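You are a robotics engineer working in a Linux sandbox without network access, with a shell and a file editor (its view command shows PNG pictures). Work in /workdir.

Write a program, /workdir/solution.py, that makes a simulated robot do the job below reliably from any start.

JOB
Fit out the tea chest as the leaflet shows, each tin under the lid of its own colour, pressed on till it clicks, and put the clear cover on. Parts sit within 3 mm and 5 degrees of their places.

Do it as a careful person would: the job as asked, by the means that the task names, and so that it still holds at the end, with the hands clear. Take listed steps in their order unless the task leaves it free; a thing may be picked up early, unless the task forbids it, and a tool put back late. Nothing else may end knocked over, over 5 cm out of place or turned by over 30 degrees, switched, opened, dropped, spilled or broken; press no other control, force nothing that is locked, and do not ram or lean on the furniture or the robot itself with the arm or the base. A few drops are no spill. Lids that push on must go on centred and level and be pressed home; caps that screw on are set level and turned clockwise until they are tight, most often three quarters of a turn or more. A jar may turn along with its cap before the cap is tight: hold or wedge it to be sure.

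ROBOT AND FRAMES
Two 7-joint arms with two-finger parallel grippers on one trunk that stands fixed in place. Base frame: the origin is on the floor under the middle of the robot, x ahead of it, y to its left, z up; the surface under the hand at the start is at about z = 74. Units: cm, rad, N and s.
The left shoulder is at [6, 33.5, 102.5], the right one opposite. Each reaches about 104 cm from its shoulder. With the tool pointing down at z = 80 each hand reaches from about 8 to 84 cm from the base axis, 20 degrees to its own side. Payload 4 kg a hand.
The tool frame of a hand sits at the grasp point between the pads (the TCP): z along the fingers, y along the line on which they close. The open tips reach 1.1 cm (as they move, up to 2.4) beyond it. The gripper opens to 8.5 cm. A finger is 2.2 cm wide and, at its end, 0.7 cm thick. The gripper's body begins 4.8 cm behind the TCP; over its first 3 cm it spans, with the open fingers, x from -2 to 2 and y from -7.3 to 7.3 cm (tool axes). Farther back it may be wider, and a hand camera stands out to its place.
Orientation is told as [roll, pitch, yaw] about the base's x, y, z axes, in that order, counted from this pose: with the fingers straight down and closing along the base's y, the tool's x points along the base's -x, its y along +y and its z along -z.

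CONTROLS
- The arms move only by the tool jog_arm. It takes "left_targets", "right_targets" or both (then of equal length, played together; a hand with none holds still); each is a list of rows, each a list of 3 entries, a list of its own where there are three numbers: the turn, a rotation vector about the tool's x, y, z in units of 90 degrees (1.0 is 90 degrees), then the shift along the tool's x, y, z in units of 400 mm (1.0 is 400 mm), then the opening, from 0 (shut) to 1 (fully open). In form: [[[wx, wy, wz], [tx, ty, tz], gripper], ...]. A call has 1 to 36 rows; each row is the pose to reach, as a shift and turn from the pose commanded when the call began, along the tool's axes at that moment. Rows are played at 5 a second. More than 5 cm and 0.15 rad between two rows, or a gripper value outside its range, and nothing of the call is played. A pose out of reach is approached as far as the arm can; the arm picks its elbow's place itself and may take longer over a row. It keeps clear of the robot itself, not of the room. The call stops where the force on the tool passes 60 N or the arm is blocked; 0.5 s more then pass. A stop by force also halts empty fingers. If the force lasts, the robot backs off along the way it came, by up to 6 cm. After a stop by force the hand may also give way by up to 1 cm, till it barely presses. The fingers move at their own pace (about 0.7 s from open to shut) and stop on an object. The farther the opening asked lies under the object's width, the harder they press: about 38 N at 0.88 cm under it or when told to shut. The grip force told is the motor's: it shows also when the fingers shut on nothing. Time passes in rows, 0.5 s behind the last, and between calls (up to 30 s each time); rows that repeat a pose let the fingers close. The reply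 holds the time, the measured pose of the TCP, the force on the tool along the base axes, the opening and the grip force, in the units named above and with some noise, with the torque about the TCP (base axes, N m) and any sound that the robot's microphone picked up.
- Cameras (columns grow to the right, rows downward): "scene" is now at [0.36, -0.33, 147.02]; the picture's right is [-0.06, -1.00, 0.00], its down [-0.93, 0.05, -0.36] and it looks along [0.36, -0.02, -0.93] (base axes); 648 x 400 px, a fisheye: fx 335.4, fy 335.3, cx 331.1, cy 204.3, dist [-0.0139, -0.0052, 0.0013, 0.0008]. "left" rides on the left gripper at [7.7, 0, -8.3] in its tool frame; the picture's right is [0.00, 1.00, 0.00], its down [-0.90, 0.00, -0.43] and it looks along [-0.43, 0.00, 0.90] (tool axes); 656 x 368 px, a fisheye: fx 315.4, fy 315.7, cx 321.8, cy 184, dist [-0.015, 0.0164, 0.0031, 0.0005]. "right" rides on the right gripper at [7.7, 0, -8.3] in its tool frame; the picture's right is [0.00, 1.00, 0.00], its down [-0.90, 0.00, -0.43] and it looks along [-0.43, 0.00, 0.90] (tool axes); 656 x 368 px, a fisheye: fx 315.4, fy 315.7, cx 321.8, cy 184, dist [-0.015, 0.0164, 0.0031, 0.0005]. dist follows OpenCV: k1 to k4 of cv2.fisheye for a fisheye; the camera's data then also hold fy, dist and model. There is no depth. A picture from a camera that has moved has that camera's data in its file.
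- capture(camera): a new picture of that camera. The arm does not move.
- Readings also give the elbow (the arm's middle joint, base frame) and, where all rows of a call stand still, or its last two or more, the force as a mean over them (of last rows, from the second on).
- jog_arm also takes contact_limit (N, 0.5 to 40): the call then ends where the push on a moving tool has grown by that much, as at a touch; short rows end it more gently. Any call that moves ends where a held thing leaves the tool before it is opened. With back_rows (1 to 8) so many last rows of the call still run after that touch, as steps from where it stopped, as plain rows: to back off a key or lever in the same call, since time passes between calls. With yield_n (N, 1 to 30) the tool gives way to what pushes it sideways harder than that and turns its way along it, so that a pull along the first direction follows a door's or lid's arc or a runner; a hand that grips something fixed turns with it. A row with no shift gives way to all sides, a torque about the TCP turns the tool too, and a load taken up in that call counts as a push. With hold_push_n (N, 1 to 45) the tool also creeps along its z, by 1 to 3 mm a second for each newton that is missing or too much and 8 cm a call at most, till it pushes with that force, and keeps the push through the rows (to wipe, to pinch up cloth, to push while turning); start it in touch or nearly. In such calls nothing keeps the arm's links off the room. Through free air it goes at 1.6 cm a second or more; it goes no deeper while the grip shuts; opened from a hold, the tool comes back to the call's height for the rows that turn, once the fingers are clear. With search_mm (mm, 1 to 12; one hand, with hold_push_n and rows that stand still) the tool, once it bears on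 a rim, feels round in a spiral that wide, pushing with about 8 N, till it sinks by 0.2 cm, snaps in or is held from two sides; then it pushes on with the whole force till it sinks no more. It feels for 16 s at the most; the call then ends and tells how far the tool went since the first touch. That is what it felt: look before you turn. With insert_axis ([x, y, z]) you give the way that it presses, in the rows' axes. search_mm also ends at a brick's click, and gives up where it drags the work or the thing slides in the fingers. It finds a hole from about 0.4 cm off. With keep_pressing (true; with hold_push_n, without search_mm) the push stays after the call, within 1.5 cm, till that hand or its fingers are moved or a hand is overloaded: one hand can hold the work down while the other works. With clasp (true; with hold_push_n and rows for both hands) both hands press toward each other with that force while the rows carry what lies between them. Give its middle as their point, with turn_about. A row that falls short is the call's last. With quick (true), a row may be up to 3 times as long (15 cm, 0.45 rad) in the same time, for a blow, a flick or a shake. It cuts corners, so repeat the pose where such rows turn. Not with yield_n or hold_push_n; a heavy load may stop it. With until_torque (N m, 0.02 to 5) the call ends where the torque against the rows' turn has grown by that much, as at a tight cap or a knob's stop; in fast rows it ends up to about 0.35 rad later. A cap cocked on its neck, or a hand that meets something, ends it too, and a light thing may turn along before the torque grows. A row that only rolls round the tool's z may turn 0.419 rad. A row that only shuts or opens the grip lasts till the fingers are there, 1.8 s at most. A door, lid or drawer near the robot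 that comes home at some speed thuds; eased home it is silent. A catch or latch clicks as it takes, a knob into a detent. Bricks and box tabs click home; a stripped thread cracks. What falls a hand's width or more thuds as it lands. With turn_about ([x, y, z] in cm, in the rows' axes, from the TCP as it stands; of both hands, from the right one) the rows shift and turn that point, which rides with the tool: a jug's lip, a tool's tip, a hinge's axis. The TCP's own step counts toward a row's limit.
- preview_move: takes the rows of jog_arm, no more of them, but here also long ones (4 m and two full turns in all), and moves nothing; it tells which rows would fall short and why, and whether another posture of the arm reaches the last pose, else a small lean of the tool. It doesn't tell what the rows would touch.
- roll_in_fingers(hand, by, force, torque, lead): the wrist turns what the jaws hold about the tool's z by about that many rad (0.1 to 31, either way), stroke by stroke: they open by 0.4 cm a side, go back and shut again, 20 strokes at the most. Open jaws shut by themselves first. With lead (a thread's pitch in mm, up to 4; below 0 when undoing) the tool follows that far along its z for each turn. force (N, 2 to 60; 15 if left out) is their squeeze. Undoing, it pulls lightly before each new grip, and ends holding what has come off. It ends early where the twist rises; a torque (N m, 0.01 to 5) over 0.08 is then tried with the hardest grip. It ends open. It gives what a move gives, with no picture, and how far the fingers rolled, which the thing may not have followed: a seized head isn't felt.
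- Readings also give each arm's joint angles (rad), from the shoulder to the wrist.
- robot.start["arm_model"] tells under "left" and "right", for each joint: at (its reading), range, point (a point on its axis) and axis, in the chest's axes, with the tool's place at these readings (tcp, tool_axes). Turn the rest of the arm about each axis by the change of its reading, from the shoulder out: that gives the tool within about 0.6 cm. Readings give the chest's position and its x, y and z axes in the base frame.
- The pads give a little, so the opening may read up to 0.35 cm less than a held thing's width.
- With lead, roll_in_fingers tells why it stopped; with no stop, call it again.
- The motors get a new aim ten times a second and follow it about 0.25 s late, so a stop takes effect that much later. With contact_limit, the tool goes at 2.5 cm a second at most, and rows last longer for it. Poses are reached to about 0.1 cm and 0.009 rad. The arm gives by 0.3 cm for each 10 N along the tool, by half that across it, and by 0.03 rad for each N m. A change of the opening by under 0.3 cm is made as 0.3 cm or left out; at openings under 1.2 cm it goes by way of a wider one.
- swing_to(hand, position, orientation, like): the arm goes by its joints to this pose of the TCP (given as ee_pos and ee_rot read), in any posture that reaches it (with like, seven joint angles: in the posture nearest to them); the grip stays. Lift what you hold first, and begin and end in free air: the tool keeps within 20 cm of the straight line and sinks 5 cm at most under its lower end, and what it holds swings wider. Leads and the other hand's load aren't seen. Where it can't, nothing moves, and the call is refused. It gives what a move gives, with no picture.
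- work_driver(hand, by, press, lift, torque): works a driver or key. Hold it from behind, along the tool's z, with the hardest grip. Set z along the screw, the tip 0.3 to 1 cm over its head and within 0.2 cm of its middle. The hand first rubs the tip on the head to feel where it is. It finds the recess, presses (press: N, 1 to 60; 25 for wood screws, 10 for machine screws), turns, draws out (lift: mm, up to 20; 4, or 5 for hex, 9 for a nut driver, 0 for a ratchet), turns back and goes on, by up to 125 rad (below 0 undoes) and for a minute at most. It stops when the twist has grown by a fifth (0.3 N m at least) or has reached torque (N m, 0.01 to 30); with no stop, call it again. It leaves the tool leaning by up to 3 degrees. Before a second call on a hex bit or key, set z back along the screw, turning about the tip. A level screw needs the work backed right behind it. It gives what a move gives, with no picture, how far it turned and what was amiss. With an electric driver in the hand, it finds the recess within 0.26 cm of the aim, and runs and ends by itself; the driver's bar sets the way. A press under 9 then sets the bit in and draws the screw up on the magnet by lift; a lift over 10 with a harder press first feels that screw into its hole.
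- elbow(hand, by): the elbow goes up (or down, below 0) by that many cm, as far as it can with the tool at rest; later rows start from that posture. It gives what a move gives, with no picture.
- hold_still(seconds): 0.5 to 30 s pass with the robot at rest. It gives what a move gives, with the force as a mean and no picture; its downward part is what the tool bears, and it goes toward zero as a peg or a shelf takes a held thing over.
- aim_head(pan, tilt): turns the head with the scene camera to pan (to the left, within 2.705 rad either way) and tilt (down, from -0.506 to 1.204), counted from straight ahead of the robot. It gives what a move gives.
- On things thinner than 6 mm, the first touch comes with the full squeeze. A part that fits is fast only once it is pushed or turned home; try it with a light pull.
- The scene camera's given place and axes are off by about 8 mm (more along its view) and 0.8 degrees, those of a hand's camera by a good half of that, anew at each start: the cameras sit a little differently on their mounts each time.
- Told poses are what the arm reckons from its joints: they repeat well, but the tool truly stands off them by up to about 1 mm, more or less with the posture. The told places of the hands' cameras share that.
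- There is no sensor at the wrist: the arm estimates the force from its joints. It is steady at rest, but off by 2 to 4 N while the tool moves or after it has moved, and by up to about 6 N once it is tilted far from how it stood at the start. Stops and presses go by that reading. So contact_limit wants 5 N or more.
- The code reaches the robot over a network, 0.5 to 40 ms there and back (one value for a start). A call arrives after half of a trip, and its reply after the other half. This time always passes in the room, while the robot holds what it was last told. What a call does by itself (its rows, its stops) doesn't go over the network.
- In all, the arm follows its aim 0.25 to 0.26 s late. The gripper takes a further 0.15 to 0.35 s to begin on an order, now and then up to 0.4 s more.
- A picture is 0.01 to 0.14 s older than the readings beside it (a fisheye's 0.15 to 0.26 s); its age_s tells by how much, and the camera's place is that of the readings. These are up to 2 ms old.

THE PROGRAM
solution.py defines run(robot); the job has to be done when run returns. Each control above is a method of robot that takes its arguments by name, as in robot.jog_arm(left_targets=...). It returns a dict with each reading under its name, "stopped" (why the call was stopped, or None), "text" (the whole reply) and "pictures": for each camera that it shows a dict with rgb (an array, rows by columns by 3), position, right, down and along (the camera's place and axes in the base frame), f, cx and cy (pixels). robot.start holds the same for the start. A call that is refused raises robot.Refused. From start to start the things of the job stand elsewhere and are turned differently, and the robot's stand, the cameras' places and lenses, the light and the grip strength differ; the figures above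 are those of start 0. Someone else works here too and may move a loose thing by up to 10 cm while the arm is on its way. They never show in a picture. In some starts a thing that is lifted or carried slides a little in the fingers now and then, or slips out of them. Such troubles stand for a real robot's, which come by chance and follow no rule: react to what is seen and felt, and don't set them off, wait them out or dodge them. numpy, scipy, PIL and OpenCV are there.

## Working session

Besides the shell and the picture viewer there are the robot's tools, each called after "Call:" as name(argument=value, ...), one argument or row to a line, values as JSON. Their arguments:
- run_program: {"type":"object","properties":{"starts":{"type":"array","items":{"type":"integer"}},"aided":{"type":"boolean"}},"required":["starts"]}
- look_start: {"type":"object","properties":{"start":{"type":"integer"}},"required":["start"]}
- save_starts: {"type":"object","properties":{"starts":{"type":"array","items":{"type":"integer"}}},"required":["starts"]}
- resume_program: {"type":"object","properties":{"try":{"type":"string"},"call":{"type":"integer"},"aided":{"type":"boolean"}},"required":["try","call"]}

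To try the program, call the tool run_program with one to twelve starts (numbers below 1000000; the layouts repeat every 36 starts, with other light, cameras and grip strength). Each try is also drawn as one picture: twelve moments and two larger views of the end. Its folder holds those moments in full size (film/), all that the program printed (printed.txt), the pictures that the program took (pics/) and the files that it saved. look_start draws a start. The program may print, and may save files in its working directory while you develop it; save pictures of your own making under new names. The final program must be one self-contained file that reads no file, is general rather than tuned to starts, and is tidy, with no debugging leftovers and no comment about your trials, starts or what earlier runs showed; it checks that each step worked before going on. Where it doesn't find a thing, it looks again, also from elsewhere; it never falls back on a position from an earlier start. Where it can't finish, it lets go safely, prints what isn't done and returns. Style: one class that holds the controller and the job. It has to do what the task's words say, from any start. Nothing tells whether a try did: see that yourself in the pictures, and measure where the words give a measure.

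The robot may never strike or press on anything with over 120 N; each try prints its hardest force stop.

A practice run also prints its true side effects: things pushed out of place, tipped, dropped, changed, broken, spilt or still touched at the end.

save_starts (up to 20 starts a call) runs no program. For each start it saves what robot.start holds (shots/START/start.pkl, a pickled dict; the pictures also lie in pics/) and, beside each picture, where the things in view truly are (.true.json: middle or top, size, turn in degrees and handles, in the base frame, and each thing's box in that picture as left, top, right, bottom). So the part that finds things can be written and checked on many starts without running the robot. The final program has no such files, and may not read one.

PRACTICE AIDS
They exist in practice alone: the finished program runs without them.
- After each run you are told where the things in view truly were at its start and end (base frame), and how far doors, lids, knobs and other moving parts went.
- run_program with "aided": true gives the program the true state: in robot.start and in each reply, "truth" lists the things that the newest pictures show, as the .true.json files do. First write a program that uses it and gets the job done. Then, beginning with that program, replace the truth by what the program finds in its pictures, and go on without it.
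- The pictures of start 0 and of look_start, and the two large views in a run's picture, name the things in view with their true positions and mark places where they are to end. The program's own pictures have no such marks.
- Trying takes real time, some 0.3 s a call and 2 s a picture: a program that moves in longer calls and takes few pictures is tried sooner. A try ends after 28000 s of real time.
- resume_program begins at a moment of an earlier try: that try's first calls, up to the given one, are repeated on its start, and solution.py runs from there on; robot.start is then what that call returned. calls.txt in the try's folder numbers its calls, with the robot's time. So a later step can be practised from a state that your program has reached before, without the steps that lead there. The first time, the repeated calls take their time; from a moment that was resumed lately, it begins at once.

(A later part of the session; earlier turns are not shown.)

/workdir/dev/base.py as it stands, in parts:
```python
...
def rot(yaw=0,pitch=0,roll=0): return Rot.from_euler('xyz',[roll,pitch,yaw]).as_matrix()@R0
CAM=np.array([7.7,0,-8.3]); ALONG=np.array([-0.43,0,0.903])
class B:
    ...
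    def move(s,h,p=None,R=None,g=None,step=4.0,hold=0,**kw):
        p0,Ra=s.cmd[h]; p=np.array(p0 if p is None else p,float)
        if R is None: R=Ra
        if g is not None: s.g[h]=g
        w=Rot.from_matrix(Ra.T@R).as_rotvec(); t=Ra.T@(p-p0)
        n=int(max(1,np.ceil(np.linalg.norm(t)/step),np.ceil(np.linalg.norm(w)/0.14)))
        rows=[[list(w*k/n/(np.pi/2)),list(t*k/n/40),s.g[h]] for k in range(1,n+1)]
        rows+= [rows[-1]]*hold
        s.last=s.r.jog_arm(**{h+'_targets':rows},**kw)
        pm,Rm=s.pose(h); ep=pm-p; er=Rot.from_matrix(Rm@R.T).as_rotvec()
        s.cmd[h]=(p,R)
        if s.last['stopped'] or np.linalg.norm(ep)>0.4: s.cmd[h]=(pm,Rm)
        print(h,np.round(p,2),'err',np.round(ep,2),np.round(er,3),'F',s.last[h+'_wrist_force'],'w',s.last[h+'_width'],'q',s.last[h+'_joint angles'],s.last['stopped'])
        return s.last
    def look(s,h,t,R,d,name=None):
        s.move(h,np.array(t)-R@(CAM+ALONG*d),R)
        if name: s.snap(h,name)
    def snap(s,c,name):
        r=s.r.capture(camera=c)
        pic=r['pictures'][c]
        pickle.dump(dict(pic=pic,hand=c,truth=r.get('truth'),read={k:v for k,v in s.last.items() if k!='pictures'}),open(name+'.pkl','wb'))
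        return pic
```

```bash
cd /workdir; cat runs/004_start0/printed.txt | cut -c1-230 | head -34
```

```text
right [46.36  1.6  93.98] err [ 0.01 -0.02 -0.01] [-0.002  0.     0.   ] F [0.4, 0.2, -0.4] w 8.52 q [0.34, 0.714, -0.686, 1.335, 0.452, 1.251, 2.096] None
right [54.03  1.6  90.21] err [ 0.03 -0.02  0.08] [-0.    -0.     0.002] F [0.3, 0.4, -1.1] w 8.52 q [0.414, 1.232, -0.668, 0.38, 0.347, 1.951, 2.438] None
right [48.87  3.48 90.37] err [ 0.02 -0.05  0.02] [ 0.002 -0.002  0.001] F [-0.5, 1.8, -0.4] w 8.52 q [0.457, 0.768, -0.473, 1.269, 0.349, 1.182, 1.395] None
right [50.7   5.94 93.98] err [ 0.03 -0.04 -0.02] [0.002 0.    0.001] F [0.2, 0.6, -1.2] w 8.52 q [0.581, 0.778, -0.29, 1.068, 0.208, 1.319, 0.73] None
right [50.7  -1.11 92.34] err [ 0.03 -0.03 -0.02] [-0.004 -0.002  0.002] F [0.8, 0.3, -2.1] w 8.52 q [0.072, 0.641, -0.562, 1.564, -0.026, 0.815, 1.084] None
right [51.87  2.91 88.57] err [-0.01 -0.04 -0.02] [-0.003 -0.001 -0.002] F [0.2, 0.9, -0.5] w 8.52 q [0.607, 0.785, -0.11, 1.213, 0.089, 1.15, 0.117] None
right [54.18  1.61 92.18] err [ 0.   -0.01  0.07] [ 0.002 -0.004 -0.002] F [-0.3, 1.2, -2.1] w 8.52 q [0.663, 0.766, 0.089, 1.114, -0.065, 1.26, -0.579] None
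right [47.82  1.6  88.34] err [ 0.04 -0.03  0.03] [0.001 0.    0.002] F [1.3, -0.5, 0.3] w 8.52 q [1.07, 0.569, 0.318, 1.759, 0.22, 0.567, -0.99] None
right [52.6  -0.2  90.37] err [-0.    0.    0.03] [-0.001  0.001  0.005] F [-0.5, 0.4, -0.5] w 8.52 q [0.761, 0.738, 0.288, 1.253, -0.206, 1.18, -1.22] None
right [50.75 -2.74 93.98] err [-0.    0.02  0.04] [ 0.     0.    -0.005] F [1.1, 0.0, 0.6] w 8.52 q [0.867, 0.656, 0.496, 1.332, -0.314, 1.23, -1.918] None
right [58.32  1.61 88.3 ] err [-0.37 -0.23  0.31] [-0.017 -0.019 -0.08 ] F [-0.2, 0.6, -1.1] w 8.52 q [0.492, 1.337, 0.077, 0.07, -0.288, 2.059, -0.637] None
right [50.69 12.21 90.95] err [  7.23 -10.83  -2.39] [ 0.002 -0.029 -1.641] F [0.3, 0.8, -1.6] w 8.52 q [0.492, 1.344, 0.079, 0.056, -0.288, 2.068, -0.632] None
right [43.08  1.6  88.3 ] err [0.61 0.03 0.09] [0.003 0.004 0.128] F [0.0, 1.1, 0.6] w 8.52 q [1.669, 0.803, 1.248, 1.902, -0.902, 0.719, -3.06] None
right [ 46.89 -12.5   84.05] err [0.01 0.01 0.02] [ 0.003 -0.005  0.005] F [-0.4, 1.6, -0.3] w 8.52 q [1.155, 0.88, 1.185, 1.798, -0.915, 1.127, -2.787] None
right [55.82 -8.   83.15] err [ 0.01 -0.01  0.01] [-0.005  0.002  0.002] F [1.5, 0.0, -0.7] w 8.52 q [1.0, 1.028, 1.114, 1.408, -0.925, 1.278, -2.962] None
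right [ 40.61 -13.    84.04] err [0.14 0.07 0.02] [-0.002 -0.006  0.003] F [0.6, -1.5, -0.2] w 8.52 q [1.742, 1.445, 1.885, 2.466, -1.676, 1.23, -2.325] None
right [ 35. -30.  95.] err [-0.02  0.03 -0.01] [-0.002 -0.007  0.004] F [0.1, 0.7, -0.8] w 8.52 q [1.211, 0.871, 1.988, 2.143, -0.782, 1.478, -2.087] None
right [ 35. -30.  95.] err [-0.03  0.04 -0.01] [-0.001 -0.005  0.003] F [0.4, 0.6, -0.5] w 8.52 q [1.211, 0.871, 1.988, 2.143, -0.782, 1.478, -2.087] None
right [ 35. -30.  95.] err [-0.02  0.04 -0.01] [-0.001 -0.005  0.003] F [0.4, 0.7, -0.7] w 6.8 q [1.211, 0.871, 1.988, 2.143, -0.782, 1.478, -2.087] None
right [ 35. -30.  95.] err [-0.02  0.04 -0.01] [-0.001 -0.005  0.003] F [0.3, 0.7, -0.8] w 5.32 q [1.211, 0.871, 1.988, 2.143, -0.782, 1.478, -2.087] None
right [ 35. -30.  95.] err [-0.02  0.04 -0.01] [-0.001 -0.005  0.003] F [0.3, 0.6, -0.6] w 3.4 q [1.211, 0.871, 1.988, 2.143, -0.782, 1.478, -2.087] None
right [ 35. -30.  95.] err [-0.02  0.04 -0.01] [-0.001 -0.005  0.003] F [0.3, 0.7, -0.6] w 1.72 q [1.211, 0.871, 1.988, 2.143, -0.782, 1.478, -2.087] None
right [ 35. -30.  95.] err [-0.02  0.04 -0.01] [-0.001 -0.005  0.003] F [0.5, 0.6, -0.6] w 0.0 q [1.211, 0.871, 1.988, 2.143, -0.782, 1.478, -2.087] None
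right [ 32. -30.  78.] err [ 0.04 -0.09  0.07] [-0.002 -0.007  0.004] F [-0.1, 0.1, -0.3] w 0.0 q [1.021, 1.115, 1.576, 2.482, -1.281, 1.215, -1.728] None
right [ 32.  -30.   74.5] err [0.12 0.01 1.91] [-0.002 -0.005  0.003] F [-0.6, 0.5, 0.5] w 0.0 q [1.002, 1.154, 1.52, 2.489, -1.351, 1.211, -1.698] stopped in row 10 (right hand): the force on the tool changed by as much as was as
time_s: 50.9
left_ee_pos: [48.38, 24.72, 105.92]
left_ee_rot: [0.0, 0.0, 0.0]
left_wrist_force: [0.1, -0.1, -0.3]
left_wrist_torque: [0.04, 0.05, -0.11]
left_width: 8.52
left_finger_force: 0.0
left_joint angles: [-0.073, 0.323, -0.372, 1.45, 0.117, 1.391, 2.84]
left_elbow: [19.1, 34.49, 142.4]
```

```bash
cd /workdir; cat runs/004_start0/printed.txt | cut -c1-260 | sed -n '35,75p' | grep -v truth; grep -m1 "stopped in" runs/004_start0/printed.txt | cut -c150-; python3 - <<'E'
import cv2,numpy as np,pickle
d='/workdir/runs/004_start0/'
f=lambda n: pickle.load(open(d+n+'.pkl','rb'))['pic']['rgb'][:,:,::-1]
r=lambda n: cv2.resize((255*(f(n)[::-1,::-1]/255.)**0.75).astype(np.uint8),None,fx=1.5,fy=1.5,interpolation=cv2.INTER_CUBIC)
cv2.imwrite('dev/a.png',np.vstack([np.hstack([r('corner_a'),r('corner_b')]),np.hstack([r('corner_c'),r('chest_left_03')])]))
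E
```

```text
right_ee_pos: [32.12, -29.99, 76.41]
right_ee_rot: [-0.002, -0.005, 0.003]
right_wrist_force: [-0.6, 0.5, 0.5]
right_wrist_torque: [0.07, -0.04, -0.06]
right_width: 0.0
right_finger_force: 28.4
right_joint angles: [1.002, 1.154, 1.52, 2.489, -1.351, 1.211, -1.698]
right_elbow: [27.89, -1.0, 118.89]
right joints allow a turn about the tool's z of: [1.396, -4.887]
chest position: [-0.02, -0.02, 102.48]
chest axes: [[1.0, 0.0, 0.0], [0.0, 1.0, 0.0], [0.0, 0.0, 1.0]]
head pan, tilt: [-0.056, 1.201]
stopped in row 10 (right hand): the force on the tool changed by as much as was asked; the commanded pose now lies on the row's line, as far along as the tool got
right [ 32. -30.  79.] err [-0.08 -0.07 -0.01] [ 0.    -0.002  0.002] F [-0.5, 1.3, 0.4] w 0.0 q [1.035, 1.082, 1.597, 2.478, -1.244, 1.206, -1.745] None
right [ 32. -30.  78.] err [-0.06 -0.07  0.  ] [ 0.    -0.002 -0.   ] F [1.2, 0.9, 0.0] w 1.68 q [1.019, 1.105, 1.564, 2.485, -1.285, 1.201, -1.726] None
right [ 32.  -30.   74.5] err [ 0.   -0.12  1.95] [ 0.    -0.002 -0.   ] F [2.1, 0.9, -0.3] w 1.68 q [0.997, 1.141, 1.511, 2.494, -1.353, 1.196, -1.693] stopped in row 11 (right hand): the force on the tool changed by as much as was asked; the commanded pose n

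right [ 32. -30.  79.] err [-0.06  0.06 -0.02] [ 0.002 -0.002  0.002] F [0.7, 1.2, -1.6] w 1.68 q [1.038, 1.072, 1.588, 2.478, -1.243, 1.192, -1.754] None
right [ 32. -30.  78.] err [-0.04  0.07 -0.04] [0.002 0.009 0.002] F [1.4, 1.3, -0.7] w 5.28 q [1.023, 1.096, 1.552, 2.478, -1.278, 1.192, -1.744] None
right [ 32.  -30.   74.5] err [-0.06  0.07  1.56] [0.002 0.009 0.002] F [0.0, 0.8, 0.2] w 5.28 q [0.993, 1.141, 1.487, 2.491, -1.36, 1.183, -1.7] stopped in row 12 (right hand): the force on the tool changed by as much as was asked; the commanded pose now lies

right [ 32. -30.  79.] err [-0.01 -0.04  0.  ] [ 0.    -0.002 -0.001] F [0.3, -0.4, -0.8] w 5.28 q [1.03, 1.061, 1.573, 2.47, -1.236, 1.182, -1.765] None
right [ 32. -30.  78.] err [ 0.   -0.03 -0.01] [ 0.    -0.002 -0.001] F [1.3, -0.1, -0.7] w 8.48 q [1.016, 1.084, 1.539, 2.477, -1.278, 1.176, -1.744] None
right [ 32.  -30.   74.5] err [ 0.02 -0.04  0.6 ] [ 0.    -0.002 -0.001] F [-1.2, 1.5, 1.1] w 8.52 q [0.977, 1.164, 1.456, 2.494, -1.403, 1.182, -1.679] stopped in row 17 (right hand): the force on the tool changed by as much as was asked; the commanded pose n

right [ 32. -30.  79.] err [ 0.01  0.   -0.01] [ 0.001 -0.002 -0.001] F [-0.8, 2.2, -1.7] w 8.48 q [1.03, 1.054, 1.569, 2.471, -1.236, 1.175, -1.766] None
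right [ 40. -40. 100.] err [-0.06  0.02  0.06] [-0.002 -0.002 -0.   ] F [-1.2, 1.8, -0.8] w 8.48 q [0.864, 0.747, 1.855, 1.887, -0.714, 1.52, -2.011] None
left [46.36  1.6  93.98] err [-0.    0.06  0.08] [0. 0. 0.] F [0.2, 0.2, -0.5] w 8.52 q [0.414, 0.604, -0.412, 1.424, 0.25, 1.166, 2.283] None
left [54.03  1.6  90.21] err [ 0.03 -0.03  0.05] [ 0.    -0.002  0.002] F [-0.7, 1.2, 0.2] w 8.52 q [0.374, 1.134, -0.426, 0.56, 0.134, 1.852, 2.519] None
left [48.87 -0.28 90.37] err [0.03 0.04 0.02] [-0.003 -0.004  0.001] F [1.0, 0.0, 0.3] w 8.52 q [0.557, 0.679, -0.178, 1.365, 0.124, 1.103, 1.59] None
left [50.7  -2.74 93.98] err [-0.04  0.01  0.02] [0.    0.003 0.001] F [-1.6, -0.6, 0.0] w 8.52 q [0.672, 0.707, 0.0, 1.173, -0.003, 1.264, 0.901] None
left [50.7   4.31 92.34] err [ 0.06 -0.02  0.04] [-0.    -0.002 -0.003] F [-1.0, -0.5, 1.1] w 8.52 q [0.204, 0.559, -0.229, 1.616, -0.333, 0.85, 1.391] None
left [51.87  0.29 88.57] err [ 0.01  0.03 -0.01] [0.001 0.001 0.002] F [-1.0, 0.6, -0.6] w 8.52 q [0.714, 0.738, 0.182, 1.304, -0.136, 1.114, 0.321] None
left [54.18  1.59 92.18] err [-0.02  0.07 -0.03] [-0.004 -0.002 -0.   ] F [-1.2, -0.9, -1.2] w 8.52 q [0.766, 0.737, 0.379, 1.213, -0.269, 1.236, -0.389] None
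left [47.82  1.6  88.34] err [ 0.06 -0.03  0.02] [-0.004  0.002  0.004] F [-1.6, -0.4, -0.1] w 8.52 q [1.234, 0.574, 0.627, 1.847, -0.129, 0.51, -0.637] None
left [52.6   3.4  90.37] err [ 0.01 -0.05  0.03] [ 0.001  0.001 -0.001] F [-1.2, -0.3, -0.2] w 8.52 q [0.901, 0.749, 0.63, 1.337, -0.445, 1.201, -0.995] None
left [50.75  5.94 93.98] err [ 0.05 -0.06 -0.  ] [0.002 0.002 0.002] F [-1.1, -1.3, 0.3] w 8.52 q [1.019, 0.702, 0.866, 1.407, -0.538, 1.279, -1.677] None
left [58.32  1.59 88.3 ] err [-0.    0.03 -0.01] [0.004 0.003 0.002] F [-0.9, 0.7, 0.6] w 8.52 q [0.485, 1.283, 0.346, 0.213, -0.504, 2.026, -0.461] None
left [50.69 -9.01 90.95] err [ 6.94  9.72 -2.44] [-0.003 -0.003  1.442] F [-0.3, 0.4, 0.9] w 8.52 q [0.478, 1.326, -0.201, 0.113, 0.037, 2.07, -0.422] None
left [43.08  1.6  88.3 ] err [-0.07  0.07 -0.03] [-0.    -0.005 -0.005] F [-0.4, -0.2, -0.6] w 8.52 q [0.517, 0.532, -0.532, 1.929, 0.963, 0.738, 1.454] None
left hand would fall short: row 1 (row 1: joint 7 at its end (1 is at the shoulder); short by 18.8 cm and 0.628 rad; no clear posture reaches the last pose from here)
topped in row 10 (right hand): the force on the tool changed by as much as was asked; the commanded pose now lies on the row's line, as far along as the tool got
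```

View /workdir/dev/a.png

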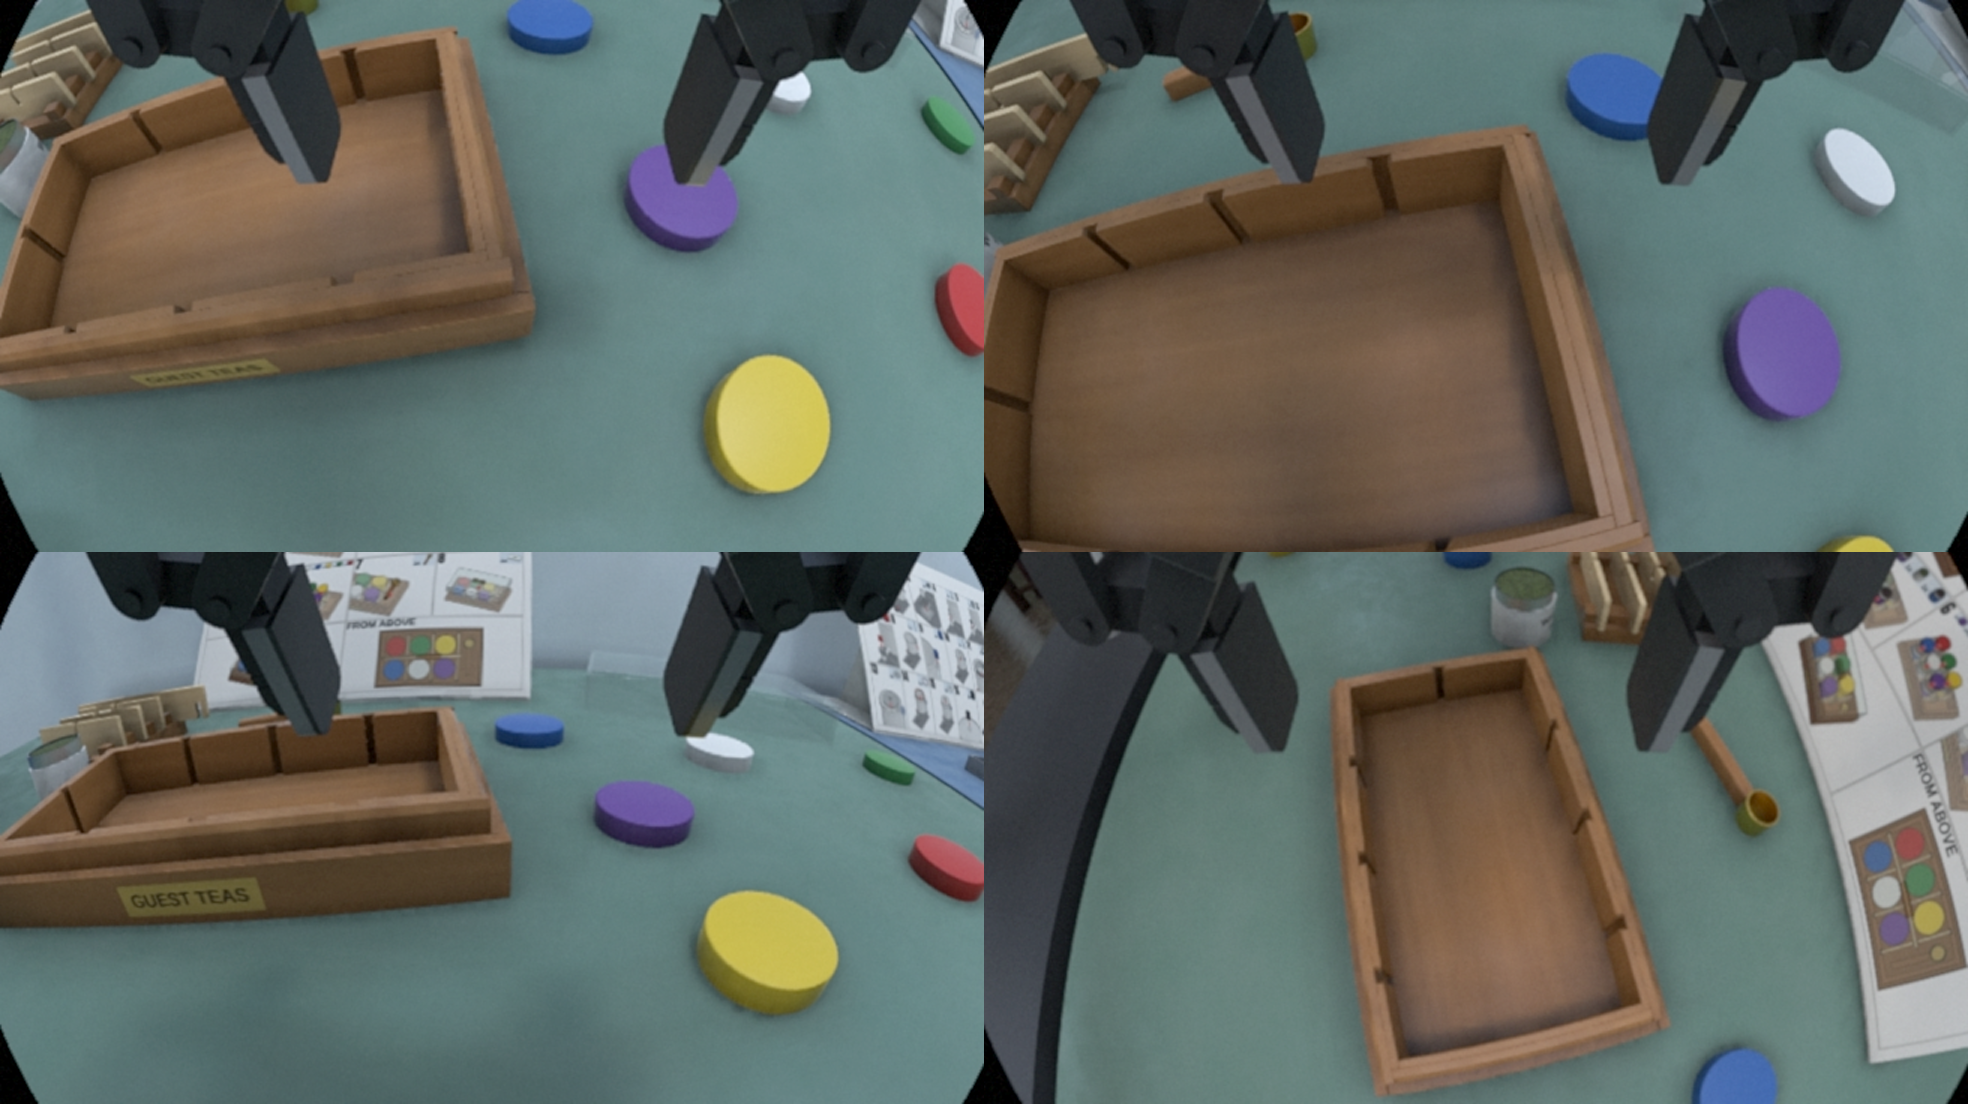

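```bash
cd /workdir; cat > dev/vis.py <<'E'
import numpy as np, cv2, pickle, glob
from scipy.spatial.transform import Rotation as Rot
from scipy.ndimage import map_coordinates, gaussian_filter1d
R0=np.diag([-1.,1,-1])
def load(f):
    d=pickle.load(open(f,'rb')); p=d['pic']; h=d['hand']
    v=dict(pic=p,hand=h,name=f,truth=d.get('truth'),read=d['read'])
    A=np.column_stack([p['right'],p['down'],p['along']]); U,_,Vt=np.linalg.svd(A)
    v['p']=np.array(p['position']); v['R']=U@Vt
    if h!='scene':
        v['tp']=np.array(d['read'][h+'_ee_pos']); v['tR']=Rot.from_euler('xyz',d['read'][h+'_ee_rot']).as_matrix()@R0
        v['w']=d['read'][h+'_width']
    v['log']=np.log(p['rgb'].astype(np.float32)+8)
    return v
def cam(v,c):
    return v['p']+v['R']@c[:3], v['R']@Rot.from_rotvec(c[3:6]).as_matrix()
def proj(v,c,P):
    p,R=cam(v,c); q=(P-p)@R; r=np.hypot(q[...,0],q[...,1])+1e-9; t=np.arctan2(r,q[...,2]); k=v['pic']['dist']; t2=t*t
    s=t*(1+c[6])*(1+t2*(k[0]+c[9]+t2*(k[1]+t2*(k[2]+t2*k[3]))))/r
    return np.stack([v['pic']['cx']+c[7]+v['pic']['f']*s*q[...,0],v['pic']['cy']+c[8]+v['pic']['fy']*s*q[...,1]],-1)
def hidden(o,P,boxes):
    d=P-o; out=np.zeros(len(P),bool); d=np.where(abs(d)<1e-9,1e-9,d)
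    L=np.linalg.norm(d,axis=1)
    for lo,hi in boxes:
        a=(np.array(lo)-o)/d; b=(np.array(hi)-o)/d
        t0=np.minimum(a,b).max(1); t1=np.maximum(a,b).min(1)
        out|=(np.minimum(t1,1)-np.maximum(t0,0))*L>0.02
    return out
def ortho(v,c,origin,ex,ey,xr,yr,s=30):
    X,Y=np.meshgrid(np.arange(xr[0],xr[1],1/s),np.arange(yr[1],yr[0],-1/s))
    P=np.array(origin)+X[...,None]*np.array(ex)+Y[...,None]*np.array(ey)
    uv=proj(v,c,P).astype(np.float32)
    im=cv2.remap(v['pic']['rgb'][:,:,::-1],uv[...,0],uv[...,1],cv2.INTER_CUBIC)
    im=(255*(im/255.)**0.7).astype(np.uint8)
    for x in range(int(np.ceil(xr[0])),int(xr[1])+1):
        u=int(round((x-xr[0])*s)); cv2.line(im,(u,0),(u,8),(0,255,255),1); cv2.putText(im,str(x),(u-6,20),0,0.35,(0,255,255),1)
    for y in range(int(np.ceil(yr[0])),int(yr[1])+1):
        u=int(round((yr[1]-y)*s)); cv2.line(im,(0,u),(8,u),(0,255,255),1); cv2.putText(im,str(y),(10,u+4),0,0.35,(0,255,255),1)
    return im
E
cat > dev/t1.py <<'E'
import sys; sys.path.insert(0,'dev')
from vis import *
np.set_printoptions(precision=4,suppress=True,linewidth=150)
for f in sorted(glob.glob('runs/004_start0/chest*.pkl'))[::3]:
    v=load(f); print(f[-16:], v['tR'].T@(v['p']-v['tp']), Rot.from_matrix(v['tR'].T@v['R']).as_euler('zyx'))
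v=load('runs/004_start0/chest_right_01.pkl')
a=np.radians(-79); ex=[np.cos(a),np.sin(a),0]; ey=[-np.sin(a),np.cos(a),0]
cv2.imwrite('dev/a.png',ortho(v,np.zeros(10),[50.7,1.6,78.2],ex,ey,(-15,15),(-9,9),45))
E
python3 dev/t1.py
```

```text
hest_left_00.pkl [ 7.78 -0.01 -8.18] [ 1.5711 -0.4437  0.0023]
hest_left_03.pkl [ 7.7     0.0861 -8.1698] [ 1.5706 -0.4421 -0.0009]
hest_left_06.pkl [ 7.5863 -0.0094 -8.1749] [ 1.5709 -0.4448 -0.0013]
hest_left_09.pkl [ 7.7058 -0.1148 -8.1744] [ 1.5717 -0.448   0.0002]
hest_left_12.pkl [ 7.8173  0.0278 -8.2365] [ 1.5706 -0.4434  0.0018]
est_right_02.pkl [ 7.7583  0.0677 -8.2398] [ 1.5713 -0.446   0.0021]
est_right_05.pkl [ 7.7155 -0.087  -8.2357] [ 1.5719 -0.4457 -0.0001]
est_right_08.pkl [ 7.5858 -0.0393 -8.2501] [ 1.5708 -0.4432 -0.0011]
est_right_11.pkl [ 7.6637 -0.0905 -8.2111] [ 1.5725 -0.446  -0.0008]
```

View /workdir/dev/a.png

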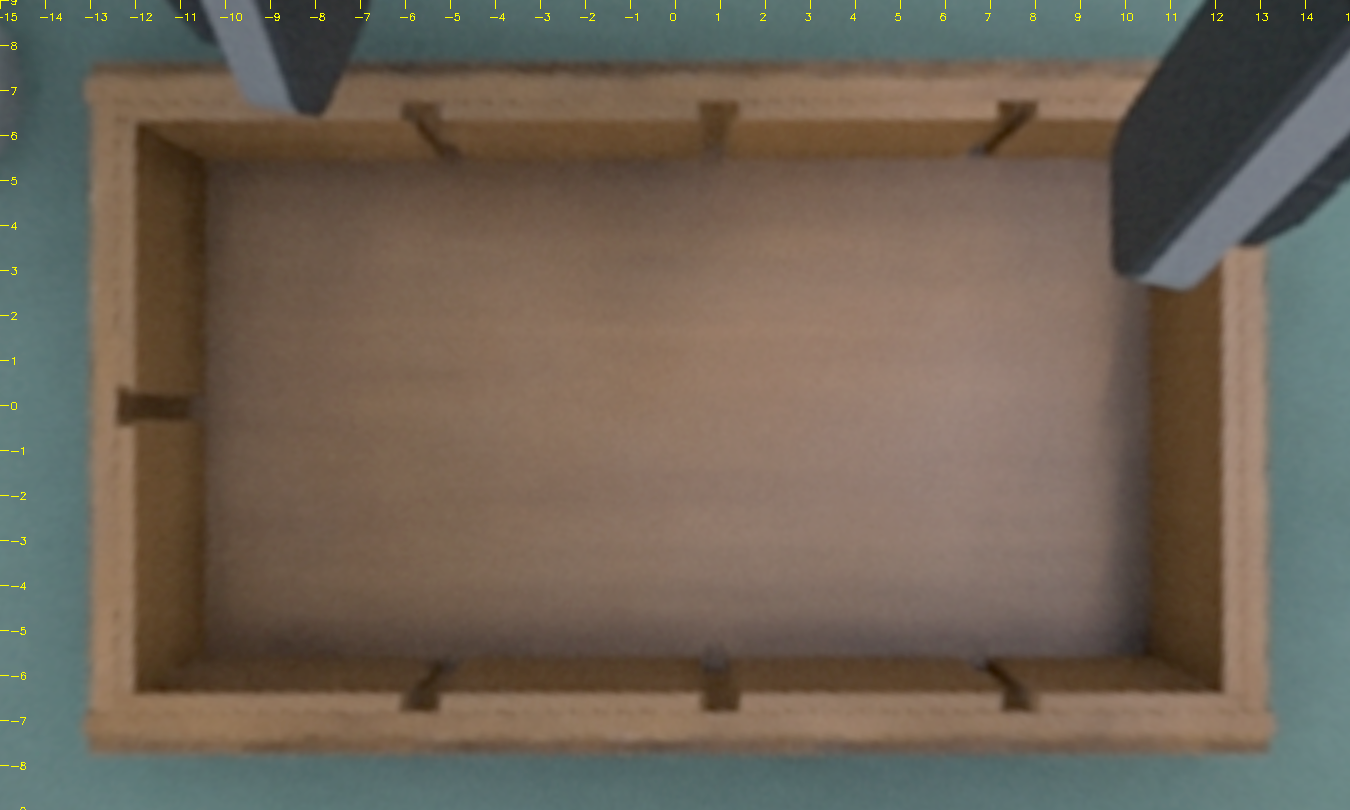

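```bash
cd /workdir; cat > dev/ba.py <<'E'
import sys; sys.path.insert(0,'dev')
from vis import *
from scipy.optimize import least_squares
np.set_printoptions(precision=3,suppress=True,linewidth=170)
run=sys.argv[1]; MODE=sys.argv[2]
V=[load(f) for f in sorted(glob.glob(run+'/chest*.pkl')+glob.glob(run+'/corner*.pkl'))]
if MODE=='tool':
    M=Rot.from_euler('zyx',[np.pi/2,-0.445,0]).as_matrix()
    for v in V: v['p']=v['tp']+v['tR']@[7.7,0,-8.22]; v['R']=v['tR']@M
# dims: base a,b,h ; lip a,b ; top ; inner a,b ; floor
D0=np.array([13.65,8.05,3.0,13.05,7.45,4.2,12.1,6.35,0.8])
S=[];
for ring in range(6):
    for side in range(4):
        for t in np.linspace(-0.92,0.92,40 if side%2 else 24): S.append((ring,side,t))
S=np.array(S); ring=S[:,0].astype(int); side=S[:,1].astype(int); tt=S[:,2]
def model(D):
    dims=np.array([[D[0],D[1],0],[D[0],D[1],D[2]],[D[3],D[4],D[2]],[D[3],D[4],D[5]],[D[6],D[7],D[5]],[D[6],D[7],D[8]]])[ring]
    sx=np.where(side==0,1,np.where(side==2,-1,tt)); sy=np.where(side==1,1,np.where(side==3,-1,tt))
    P=np.column_stack([sx*dims[:,0],sy*dims[:,1],dims[:,2]])
    T=np.where((side%2==1)[:,None],[1.,0,0],[0,1.,0])
    N=np.array([[1.,0,0],[0,1,0],[-1,0,0],[0,-1,0]])[side]
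    return P,T,N
def boxes(D):
    B=[]
    for a,b,h in ((D[0],D[1],D[2]),(D[3],D[4],D[5])):
        B+=[((-a,D[7],0),(a,b,h)),((-a,-b,0),(a,-D[7],h)),((D[6],-b,0),(a,b,h)),((-a,-b,0),(-D[6],b,h))]
    return B
def unpack(x): return x[:4],x[4:13],{'left':x[13:23],'right':x[23:33]}
x0=np.r_[50.7,1.6,74,np.radians(-79),D0,np.zeros(20)]
x=x0.copy()
def world(q,P): return P@Rot.from_euler('z',q[3]).as_matrix().T+q[:3]
def measure(v,x,reach):
    q,D,C=unpack(x); c=C[v['hand']]; P,T,N=model(D); W=world(q,P)
    o=(cam(v,c)[0]-q[:3])@Rot.from_euler('z',q[3]).as_matrix()
    ok=~hidden(o,P+N*np.where(ring>=4,-0.01,0.01)[:,None]+[0,0,0.01],boxes(D))
    facing=((o-P)*N).sum(1)/np.linalg.norm(o-P,axis=1)
    uv=proj(v,c,W); t=proj(v,c,world(q,P+T*0.1))-uv; t/=np.linalg.norm(t,axis=1)[:,None]; n=np.column_stack([-t[:,1],t[:,0]])
    outn=proj(v,c,world(q,P+N*0.1))-uv; n*=np.sign((n*outn).sum(1))[:,None]
    ok&=(uv[:,0]>30)&(uv[:,0]<626)&(uv[:,1]>8)&(uv[:,1]<360)
    ok&=~((uv[:,1]>225)&((abs(uv[:,0]-165)<105)|(abs(uv[:,0]-495)<105)))
    # silhouettes
    beyond=o+(P+N*0.05-[0,0,0.05]*(facing>0)[:,None]-o)*1.6
    sil=(~hidden(o,beyond,boxes(D)+[((-D[0],-D[1],0),(D[0],D[1],D[8]))]))&(ring<=3)&(ring!=2)
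    sil&=np.where(ring==0,facing>0.05,facing<-0.02)
    crease=(~sil)&(((ring==1)|(ring==3)|(ring==2))&(facing>0.2)|((ring>=4)&(facing<-0.15)))
    s=np.arange(-reach-2,reach+2.01,0.5)
    G=uv[:,None,None]+s[None,:,None,None]*n[:,None,None]+np.arange(-2,2.1)[None,None,:,None]*t[:,None,None]
    L=v['pic']['rgb'].astype(np.float32)
    pr=np.stack([cv2.remap(L[...,k],G[...,0].reshape(len(G),-1).astype(np.float32),G[...,1].reshape(len(G),-1).astype(np.float32),cv2.INTER_CUBIC).reshape(G.shape[:3]).mean(2) for k in range(3)],-1)
    pr=pr/pr.mean((1,2))[:,None,None]
    g=gaussian_filter1d(pr,1.2,axis=1,order=1)
    lum=g.mean(-1); rg=g[...,0]-g[...,1]
    sc=np.where(sil[:,None],-rg,np.where(np.isin(ring,(1,3))[:,None],-lum,np.where((ring==4)[:,None],lum,np.where((ring==2)[:,None],lum,-lum))))
    k=np.argmax(sc[:,4:-4],1)+4; i=np.arange(len(k)); a,b,cc=sc[i,k-1],sc[i,k],sc[i,k+1]
    off=s[k]+0.5*np.clip(0.5*(a-cc)/np.minimum(a-2*b+cc,-1e-9),-1,1)
    ok&=(sil|crease)&(b>0.015)&(b>=a)&(b>=cc)
    return np.where(ok)[0],(uv+n*off[:,None])[ok],n[ok],sil[ok]
sig=np.r_[5,5,1e-3,1,0.002,0.002,1,1,1,0.002,1,1,1,[1,1,1,.05,.05,.05,.02,2,2,.01]*2]
if len(sys.argv)>3: sig[[19,20,21,22,29,30,31,32]]=1e-5
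for reach in (8,6,4,2.5,2,2):
    Ms=[measure(v,x,reach) for v in V]
    def res(x,split=False):
        q,D,C=unpack(x); W=world(q,model(D)[0])
        r=[((proj(v,C[v['hand']],W[m[0]])-m[1])*m[2]).sum(1) for v,m in zip(V,Ms)]
        return r if split else np.concatenate(r+[(x-x0)/sig*0.5])
    for it in range(4):
        r=res(x); J=np.column_stack([(res(x+e*1e-5)-r)/1e-5 for e in np.eye(len(x))])
        w=1/(1+(r/(reach/4))**2); w[-len(x):]=1
        x=x-np.linalg.solve(J.T@(J*w[:,None]),J.T@(w*r))
q,D,C=unpack(x); print('pose',q[:3],np.degrees(q[3]));print('dims',D); print(C)
R=res(x,True); print('mad',np.median(abs(np.concatenate(R)))*1.48)
allr=np.concatenate(R); rr=np.concatenate([ring[m[0]] for m in Ms]); ss=np.concatenate([m[3] for m in Ms])
for k in range(6):
    for sflag in (0,1):
        m=(rr==k)&(ss==sflag)
        if m.sum(): print('ring',k,'sil',sflag,m.sum(),np.round(np.median(allr[m]),2),np.round(np.median(abs(allr[m]))*1.48,2))
# per view pose
out=[]
for v,m in zip(V,Ms):
    f=lambda d:((proj(v,C[v['hand']],world(q+[d[0],d[1],d[2],d[3]],model(D)[0][m[0]]))-m[1])*m[2]).sum(1)
    s_=least_squares(f,np.zeros(4),loss='cauchy',f_scale=0.4); out.append(np.r_[s_.x[:3]*10,np.degrees(s_.x[3]),np.median(abs(s_.fun))*1.48])
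print(np.array(out).std(0),np.array(out).mean(0))
pickle.dump(x,open('dev/ba_x.pkl','wb'))
E
for m in cam tool; do echo == $m; python3 dev/ba.py runs/004_start0 $m;  done; echo == nolens; python3 dev/ba.py runs/004_start0 cam nolens | head -6
```

```text
== cam
pose [50.598  1.528 73.998] -78.57757177485207
dims [13.649  8.05   2.922 12.868  7.397  4.19  11.913  6.31   0.709]
{'left': array([-0.406,  0.725,  0.668, -0.018,  0.019, -0.004, -0.015,  9.067,  9.987,  0.009]), 'right': array([-0.303,  0.37 ,  0.661, -0.009,  0.003, -0.008, -0.019, -2.732,  5.78 ,  0.018])}
mad 0.870275059560939
ring 0 sil 1 407 0.28 0.78
ring 1 sil 0 283 -0.11 0.64
ring 1 sil 1 1238 -0.06 0.86
ring 2 sil 0 290 0.0 0.61
ring 3 sil 0 291 -0.52 1.09
ring 3 sil 1 920 0.37 1.14
ring 4 sil 0 1739 -0.02 0.8
ring 5 sil 0 1909 -0.01 0.89
[0.678 1.139 0.831 0.452 0.145] [-0.022  0.213  0.427  0.023  0.441]
== tool
pose [50.678  1.538 73.998] -78.6904766631611
dims [13.65   8.05   2.971 12.914  7.387  4.192 11.957  6.307  0.714]
{'left': array([-0.185,  0.693,  0.869, -0.008,  0.013, -0.003, -0.024,  9.564,  6.865,  0.013]), 'right': array([-0.216,  0.38 ,  0.615, -0.005, -0.008, -0.006, -0.018, -5.49 ,  4.803,  0.019])}
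mad 0.8718591733519492
ring 0 sil 1 399 0.33 1.08
ring 1 sil 0 280 -0.1 0.63
ring 1 sil 1 1218 -0.03 0.78
ring 2 sil 0 286 -0.11 0.68
ring 3 sil 0 290 -0.24 0.57
ring 3 sil 1 944 0.31 1.1
ring 4 sil 0 1784 -0.03 0.94
ring 5 sil 0 1890 0.01 0.84
[0.542 1.13  0.722 0.469 0.147] [-0.012  0.072  0.226  0.017  0.425]
== nolens
pose [50.597  1.525 73.998] -78.7073919879031
dims [13.65   8.049  2.845 12.862  7.382  4.191 11.893  6.283  0.714]
{'left': array([-0.452,  0.507,  0.389,  0.006, -0.009, -0.004, -0.   ,  0.   ,  0.   ,  0.   ]), 'right': array([-0.033,  0.19 ,  0.325,  0.004,  0.002, -0.008, -0.   ,  0.   ,  0.   ,  0.   ])}
mad 0.8987209331556609
ring 0 sil 1 400 0.34 0.75
ring 1 sil 0 279 0.03 0.61/workdir/dev/ba.py:51: RuntimeWarning: invalid value encountered in divide
  pr=pr/pr.mean((1,2))[:,None,None]
/workdir/dev/ba.py:51: RuntimeWarning: invalid value encountered in divide
  pr=pr/pr.mean((1,2))[:,None,None]
/workdir/dev/ba.py:51: RuntimeWarning: invalid value encountered in divide
  pr=pr/pr.mean((1,2))[:,None,None]
```

```bash
cd /workdir; cat >> dev/ba.py <<'E'
if len(sys.argv)>4:
  for v,o in zip(V,out): print(v['name'][-14:-4],o,v['pic']['age_s'])
E
python3 dev/ba.py runs/004_start0 cam nolens v 2>/dev/null| tail -29
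```

```text
st_left_00 [-0.572  0.02   0.568 -0.038  0.236] 0.242
st_left_01 [-0.011 -0.563 -0.071 -0.164  0.267] 0.216
st_left_02 [ 1.154  0.157 -0.547  0.586  0.587] 0.23
st_left_03 [-0.301  0.378  0.236  1.09   0.209] 0.246
st_left_04 [-0.548  0.888 -1.129 -0.184  0.26 ] 0.222
st_left_05 [ 0.082  2.968 -0.48   0.98   0.273] 0.237
st_left_06 [-0.634 -0.348 -0.549  0.286  0.273] 0.229
st_left_07 [-0.986 -0.323 -0.071  0.088  0.573] 0.249
st_left_08 [-1.3   -1.799  0.052  0.331  0.361] 0.24
st_left_09 [ 0.038  0.476 -0.018  0.341  0.241] 0.222
st_left_10 [-0.012 -0.198  0.061 -0.063  0.361] 0.243
st_left_11 [ 0.597 -0.704 -0.068 -0.235  0.339] 0.228
st_left_12 [-1.682 -1.631  0.541 -0.993  0.39 ] 0.234
t_right_00 [0.496 1.024 1.02  0.227 0.256] 0.251
t_right_01 [1.712 0.132 0.62  0.164 0.291] 0.249
t_right_02 [ 0.19   0.477 -0.238 -0.035  0.521] 0.244
t_right_03 [0.084 2.121 0.414 0.325 0.25 ] 0.235
t_right_04 [ 0.046 -0.978 -0.395  0.137  0.226] 0.245
t_right_05 [ 0.485 -0.673  0.445 -0.72   0.344] 0.227
t_right_06 [ 1.061  1.419  2.036 -0.893  0.276] 0.252
t_right_07 [0.615 0.196 1.978 0.1   0.771] 0.231
t_right_08 [-0.095  1.939  1.931 -0.302  0.421] 0.246
t_right_09 [ 0.506 -0.283  0.717 -0.827  0.378] 0.251
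t_right_10 [ 0.151  0.82   0.643 -0.036  0.421] 0.223
t_right_11 [0.385 0.535 0.382 0.08  0.392] 0.251
t_right_12 [ 0.43  -0.071 -0.432  0.512  0.714] 0.253
0/corner_a [-0.033 -0.864  0.553 -0.142  0.258] 0.236
0/corner_b [ 0.197  1.436  0.008 -0.005  0.711] 0.23
0/corner_c [ 1.076  1.78  -0.12   0.229  0.747] 0.251
```

```bash
cd /workdir; python3 - <<'E'
s=open('dev/base.py').read()
s=s.replace("""        s.move(h,np.array(t)-R@(CAM+ALONG*d),R)
""","""        s.move(h,np.array(t)-R@(CAM+ALONG*d),R,hold=3)
""")
s=s.replace("""        print(h,np.round(p,2),'err'""","""        if s.last['stopped'] or np.linalg.norm(ep)>0.2 or getattr(s,'verbose',0): print(h,np.round(p,2),'err'""")
open('dev/base.py','w').write(s)
E
cat dev/base.py > solution.py; cat >> solution.py <<'E'
def run(robot):
    b=B(robot)
    T={t['name']:t for t in robot.start['truth']}
    C=np.array(T['tea chest']['centre'])+[0,0,1]
    first=abs(C[0]-50.7)<0.2
    for h,sg in (('right',-1),('left',1)):
        i=0
        for yaw,pitch,d in [(0,0,28),(0.8,0,22),(1.57,0,28),(1.57,0.4,26),(2.3,0,18),(3.14,0,26),(3.14,0.4,22),(3.9,0,24),(4.7,0,20),(3.14,-0.3,24),(1.57,0,18),(0,-0.4,24)]:
            b.look(h,C,rot(sg*yaw,pitch),d,f'chest_{h}_{i:02d}'); i+=1
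        robot.elbow(hand=h,by=20)
        if h=='right':
            if first:
                b.move(h,[60,-10,98],rot(0,-0.5))
                b.move(h,[81,-7.5,84.5],rot(0,-0.75),hold=3); b.snap(h,'leaf_a')
                b.move(h,[77,-7.5,87],rot(0,-0.75),hold=3); b.snap(h,'leaf_b')
                b.move(h,[60,-10,98],rot(-0.3,0))
                S=np.array(T['tea scoop']['centre']); Cv=np.array(T['clear chest cover']['centre'])+[0,0,2]
                for i,(yaw,pitch,d) in enumerate([(-0.3,0,20),(-1.0,-0.3,18),(-1.57,0,24),(-3.14,0.4,20),(-4.5,0.1,24)]):
                    b.move(h,[65,-35,95],rot(yaw,pitch))
                    b.look(h,Cv,rot(yaw,pitch),d,f'cover_{i}')
                b.move(h,[55,-35,95],rot(-3.14,0))
                for i,(yaw,pitch,d) in enumerate([(-3.14,0,16),(-1.57,0,16),(-0.5,-0.4,16)]):
                    b.look(h,[45.9,-39.9,75],rot(yaw,pitch),d,f'lid_{i}')
            b.move(h,[40,-40,100],rot(-0.5,0))
        elif first:
            for i,(yaw,pitch,d) in enumerate([(0,0,17),(0.3,-0.5,18),(1.57,0,17),(1.57,-0.3,18)]):
                b.look(h,S,rot(yaw,pitch),d,f'scoop_{i}')
            b.move(h,[60,27,95],rot(0.3,0))
            for i,(yaw,pitch,d) in enumerate([(0.3,0,20),(0.1,-0.7,22),(1.57,0,20),(1.57,-0.6,22),(3.14,0.2,20),(4.7,0,20)]):
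                b.look(h,[66,27,78],rot(yaw,pitch),d,f'rack_{i}')
            for i,(yaw,pitch,d) in enumerate([(4.7,0,16),(3.14,0,16),(1.57,-0.4,17),(0.4,0,17)]):
                b.look(h,[50.2,34.6,79],rot(yaw,pitch),d,f'tin_{i}')
E
```

```text
(no output)
```

Call:
run_program(
  starts=[0,1],
  aided=true,
)

```text
start 0: the program ran to its end; ended at 150 s after 108 calls; force stops 0; side effects: none; picture: runs/005_start0/film.png
truly, at the start (base frame, cm): tea chest middle [50.7, 1.6, 76.1], turned -79.0 degrees; short divider middle [61.6, 26.9, 77.5], turned -91.0 degrees; short divider middle [64.6, 26.8, 77.5], turned -91.0 degrees; short divider middle [67.6, 26.8, 77.5], turned -91.0 degrees; long divider middle [70.6, 26.7, 77.5], turned -91.0 degrees; red tea tin middle [56.4, 53.4, 76.6], turned -93.0 degrees; green tea tin middle [30.5, 16.1, 76.6], turned 10.0 degrees; yellow tea tin middle [28.3, 40.9, 76.6], turned 19.0 degrees; blue tea tin middle [50.2, 34.6, 76.6], turned -108.0 degrees; white tea tin middle [54.9, 22.3, 76.6], turned 67.0 degrees; purple tea tin middle [56.4, 44.7, 76.6], turned 112.0 degrees; tea scoop middle [69.8, 6.8, 75.1], turned -161.0 degrees; clear chest cover middle [79.7, -35.8, 77.0], turned 78.0 degrees; red tin lid middle [45.9, -39.9, 74.6], turned -133.0 degrees; green tin lid middle [62.5, -49.6, 74.6], turned 58.0 degrees; yellow tin lid middle [41.2, -23.0, 74.6], turned 61.0 degrees
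truly, at the end (base frame, cm): tea chest middle [50.7, 1.6, 76.1], turned -79.0 degrees; short divider middle [61.6, 26.9, 77.5], turned -91.0 degrees; short divider middle [64.6, 26.8, 77.5], turned -91.0 degrees; short divider middle [67.6, 26.8, 77.5], turned -91.0 degrees; long divider middle [70.6, 26.7, 77.5], turned -91.0 degrees; red tea tin middle [56.4, 53.4, 76.6], turned -93.0 degrees; green tea tin middle [30.5, 16.1, 76.6], turned 10.0 degrees; yellow tea tin middle [28.3, 40.9, 76.6], turned 19.0 degrees; blue tea tin middle [50.2, 34.6, 76.6], turned -108.0 degrees; white tea tin middle [54.9, 22.3, 76.6], turned 67.0 degrees; purple tea tin middle [56.4, 44.7, 76.6], turned 112.0 degrees; tea scoop middle [74.2, 10.8, 75.1], turned -176.0 degrees; clear chest cover middle [79.7, -35.8, 77.0], turned 78.0 degrees; red tin lid middle [45.9, -39.9, 74.6], turned -133.0 degrees; green tin lid middle [62.5, -49.6, 74.6], turned 58.0 degrees; yellow tin lid middle [41.2, -23.0, 74.6], turned 61.0 degrees
right [ 78.84 -35.53  88.76] err [-1.47 -0.02  0.58] [-0.001 -0.003 -0.002] F [-1.0, 1.5, -0.4] w 8.52 q [-0.045, 1.314, -0.429, 0.051, 0.424, 1.778, 2.864] None
right [ 79.7  -33.18  92.37] err [-3.2  -0.36  0.55] [ 0.002 -0.005  0.001] F [-0.6, 0.0, -2.0] w 8.52 q [-0.012, 1.271, -0.204, 0.021, 0.202, 1.845, 1.58] None
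right [ 79.97 -37.04  92.57] err [-2.83  0.36  0.36] [-0.004 -0.005  0.001] F [0.6, -0.4, -1.2] w 8.52 q [0.002, 1.253, 0.478, 0.042, -0.368, 1.822, -1.311] None
left [69.8   4.41 82.69] err [-0.15  0.54 -0.18] [-0.049 -0.006  0.001] F [-0.3, -0.2, -0.3] w 8.52 q [0.518, 1.412, 0.332, 0.04, -0.099, 1.803, 1.105] None

start 1: the program ran to its end; ended at 68 s after 51 calls; force stops 0; side effects: none; picture: runs/005_start1/film.png
truly, at the start (base frame, cm): tea chest middle [45.4, -6.9, 76.1], turned 16.0 degrees; short divider middle [71.4, 27.2, 77.5], turned -91.0 degrees; short divider middle [74.4, 27.1, 77.5], turned -91.0 degrees; short divider middle [77.4, 27.1, 77.5], turned -91.0 degrees; long divider middle [80.4, 27.1, 77.5], turned -91.0 degrees; red tea tin middle [62.9, 19.9, 76.6], turned 146.0 degrees; green tea tin middle [36.4, 13.2, 76.6], turned -74.0 degrees; yellow tea tin middle [47.6, 21.4, 76.6], turned 11.0 degrees; blue tea tin middle [46.3, 37.4, 76.6], turned -65.0 degrees; white tea tin middle [60.8, 37.8, 76.6], turned 45.0 degrees; purple tea tin middle [77.3, 5.8, 76.6], turned -143.0 degrees; tea scoop middle [71.7, -5.6, 75.1], turned 114.0 degrees; clear chest cover middle [83.3, -39.6, 77.0], turned -110.0 degrees; red tin lid middle [60.7, -46.4, 74.6], turned 47.0 degrees; green tin lid middle [62.5, -35.9, 74.6], turned -64.0 degrees; yellow tin lid middle [54.8, -26.4, 74.6], turned -87.0 degrees
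truly, at the end (base frame, cm): tea chest middle [45.4, -6.9, 76.1], turned 16.0 degrees; short divider middle [71.4, 27.2, 77.5], turned -91.0 degrees; short divider middle [74.4, 27.1, 77.5], turned -91.0 degrees; short divider middle [77.4, 27.1, 77.5], turned -91.0 degrees; long divider middle [80.4, 27.1, 77.5], turned -91.0 degrees; red tea tin middle [62.9, 19.9, 76.6], turned 146.0 degrees; green tea tin middle [36.4, 13.2, 76.6], turned -74.0 degrees; yellow tea tin middle [47.6, 21.4, 76.6], turned 11.0 degrees; blue tea tin middle [46.3, 37.4, 76.6], turned -65.0 degrees; white tea tin middle [60.8, 37.8, 76.6], turned 45.0 degrees; purple tea tin middle [77.3, 5.8, 76.6], turned -143.0 degrees; tea scoop middle [71.7, -5.6, 75.1], turned 114.0 degrees; clear chest cover middle [83.3, -39.6, 77.0], turned -110.0 degrees; red tin lid middle [60.7, -46.4, 74.6], turned 47.0 degrees; green tin lid middle [62.5, -35.9, 74.6], turned -64.0 degrees; yellow tin lid middle [54.8, -26.4, 74.6], turned -87.0 degrees
```

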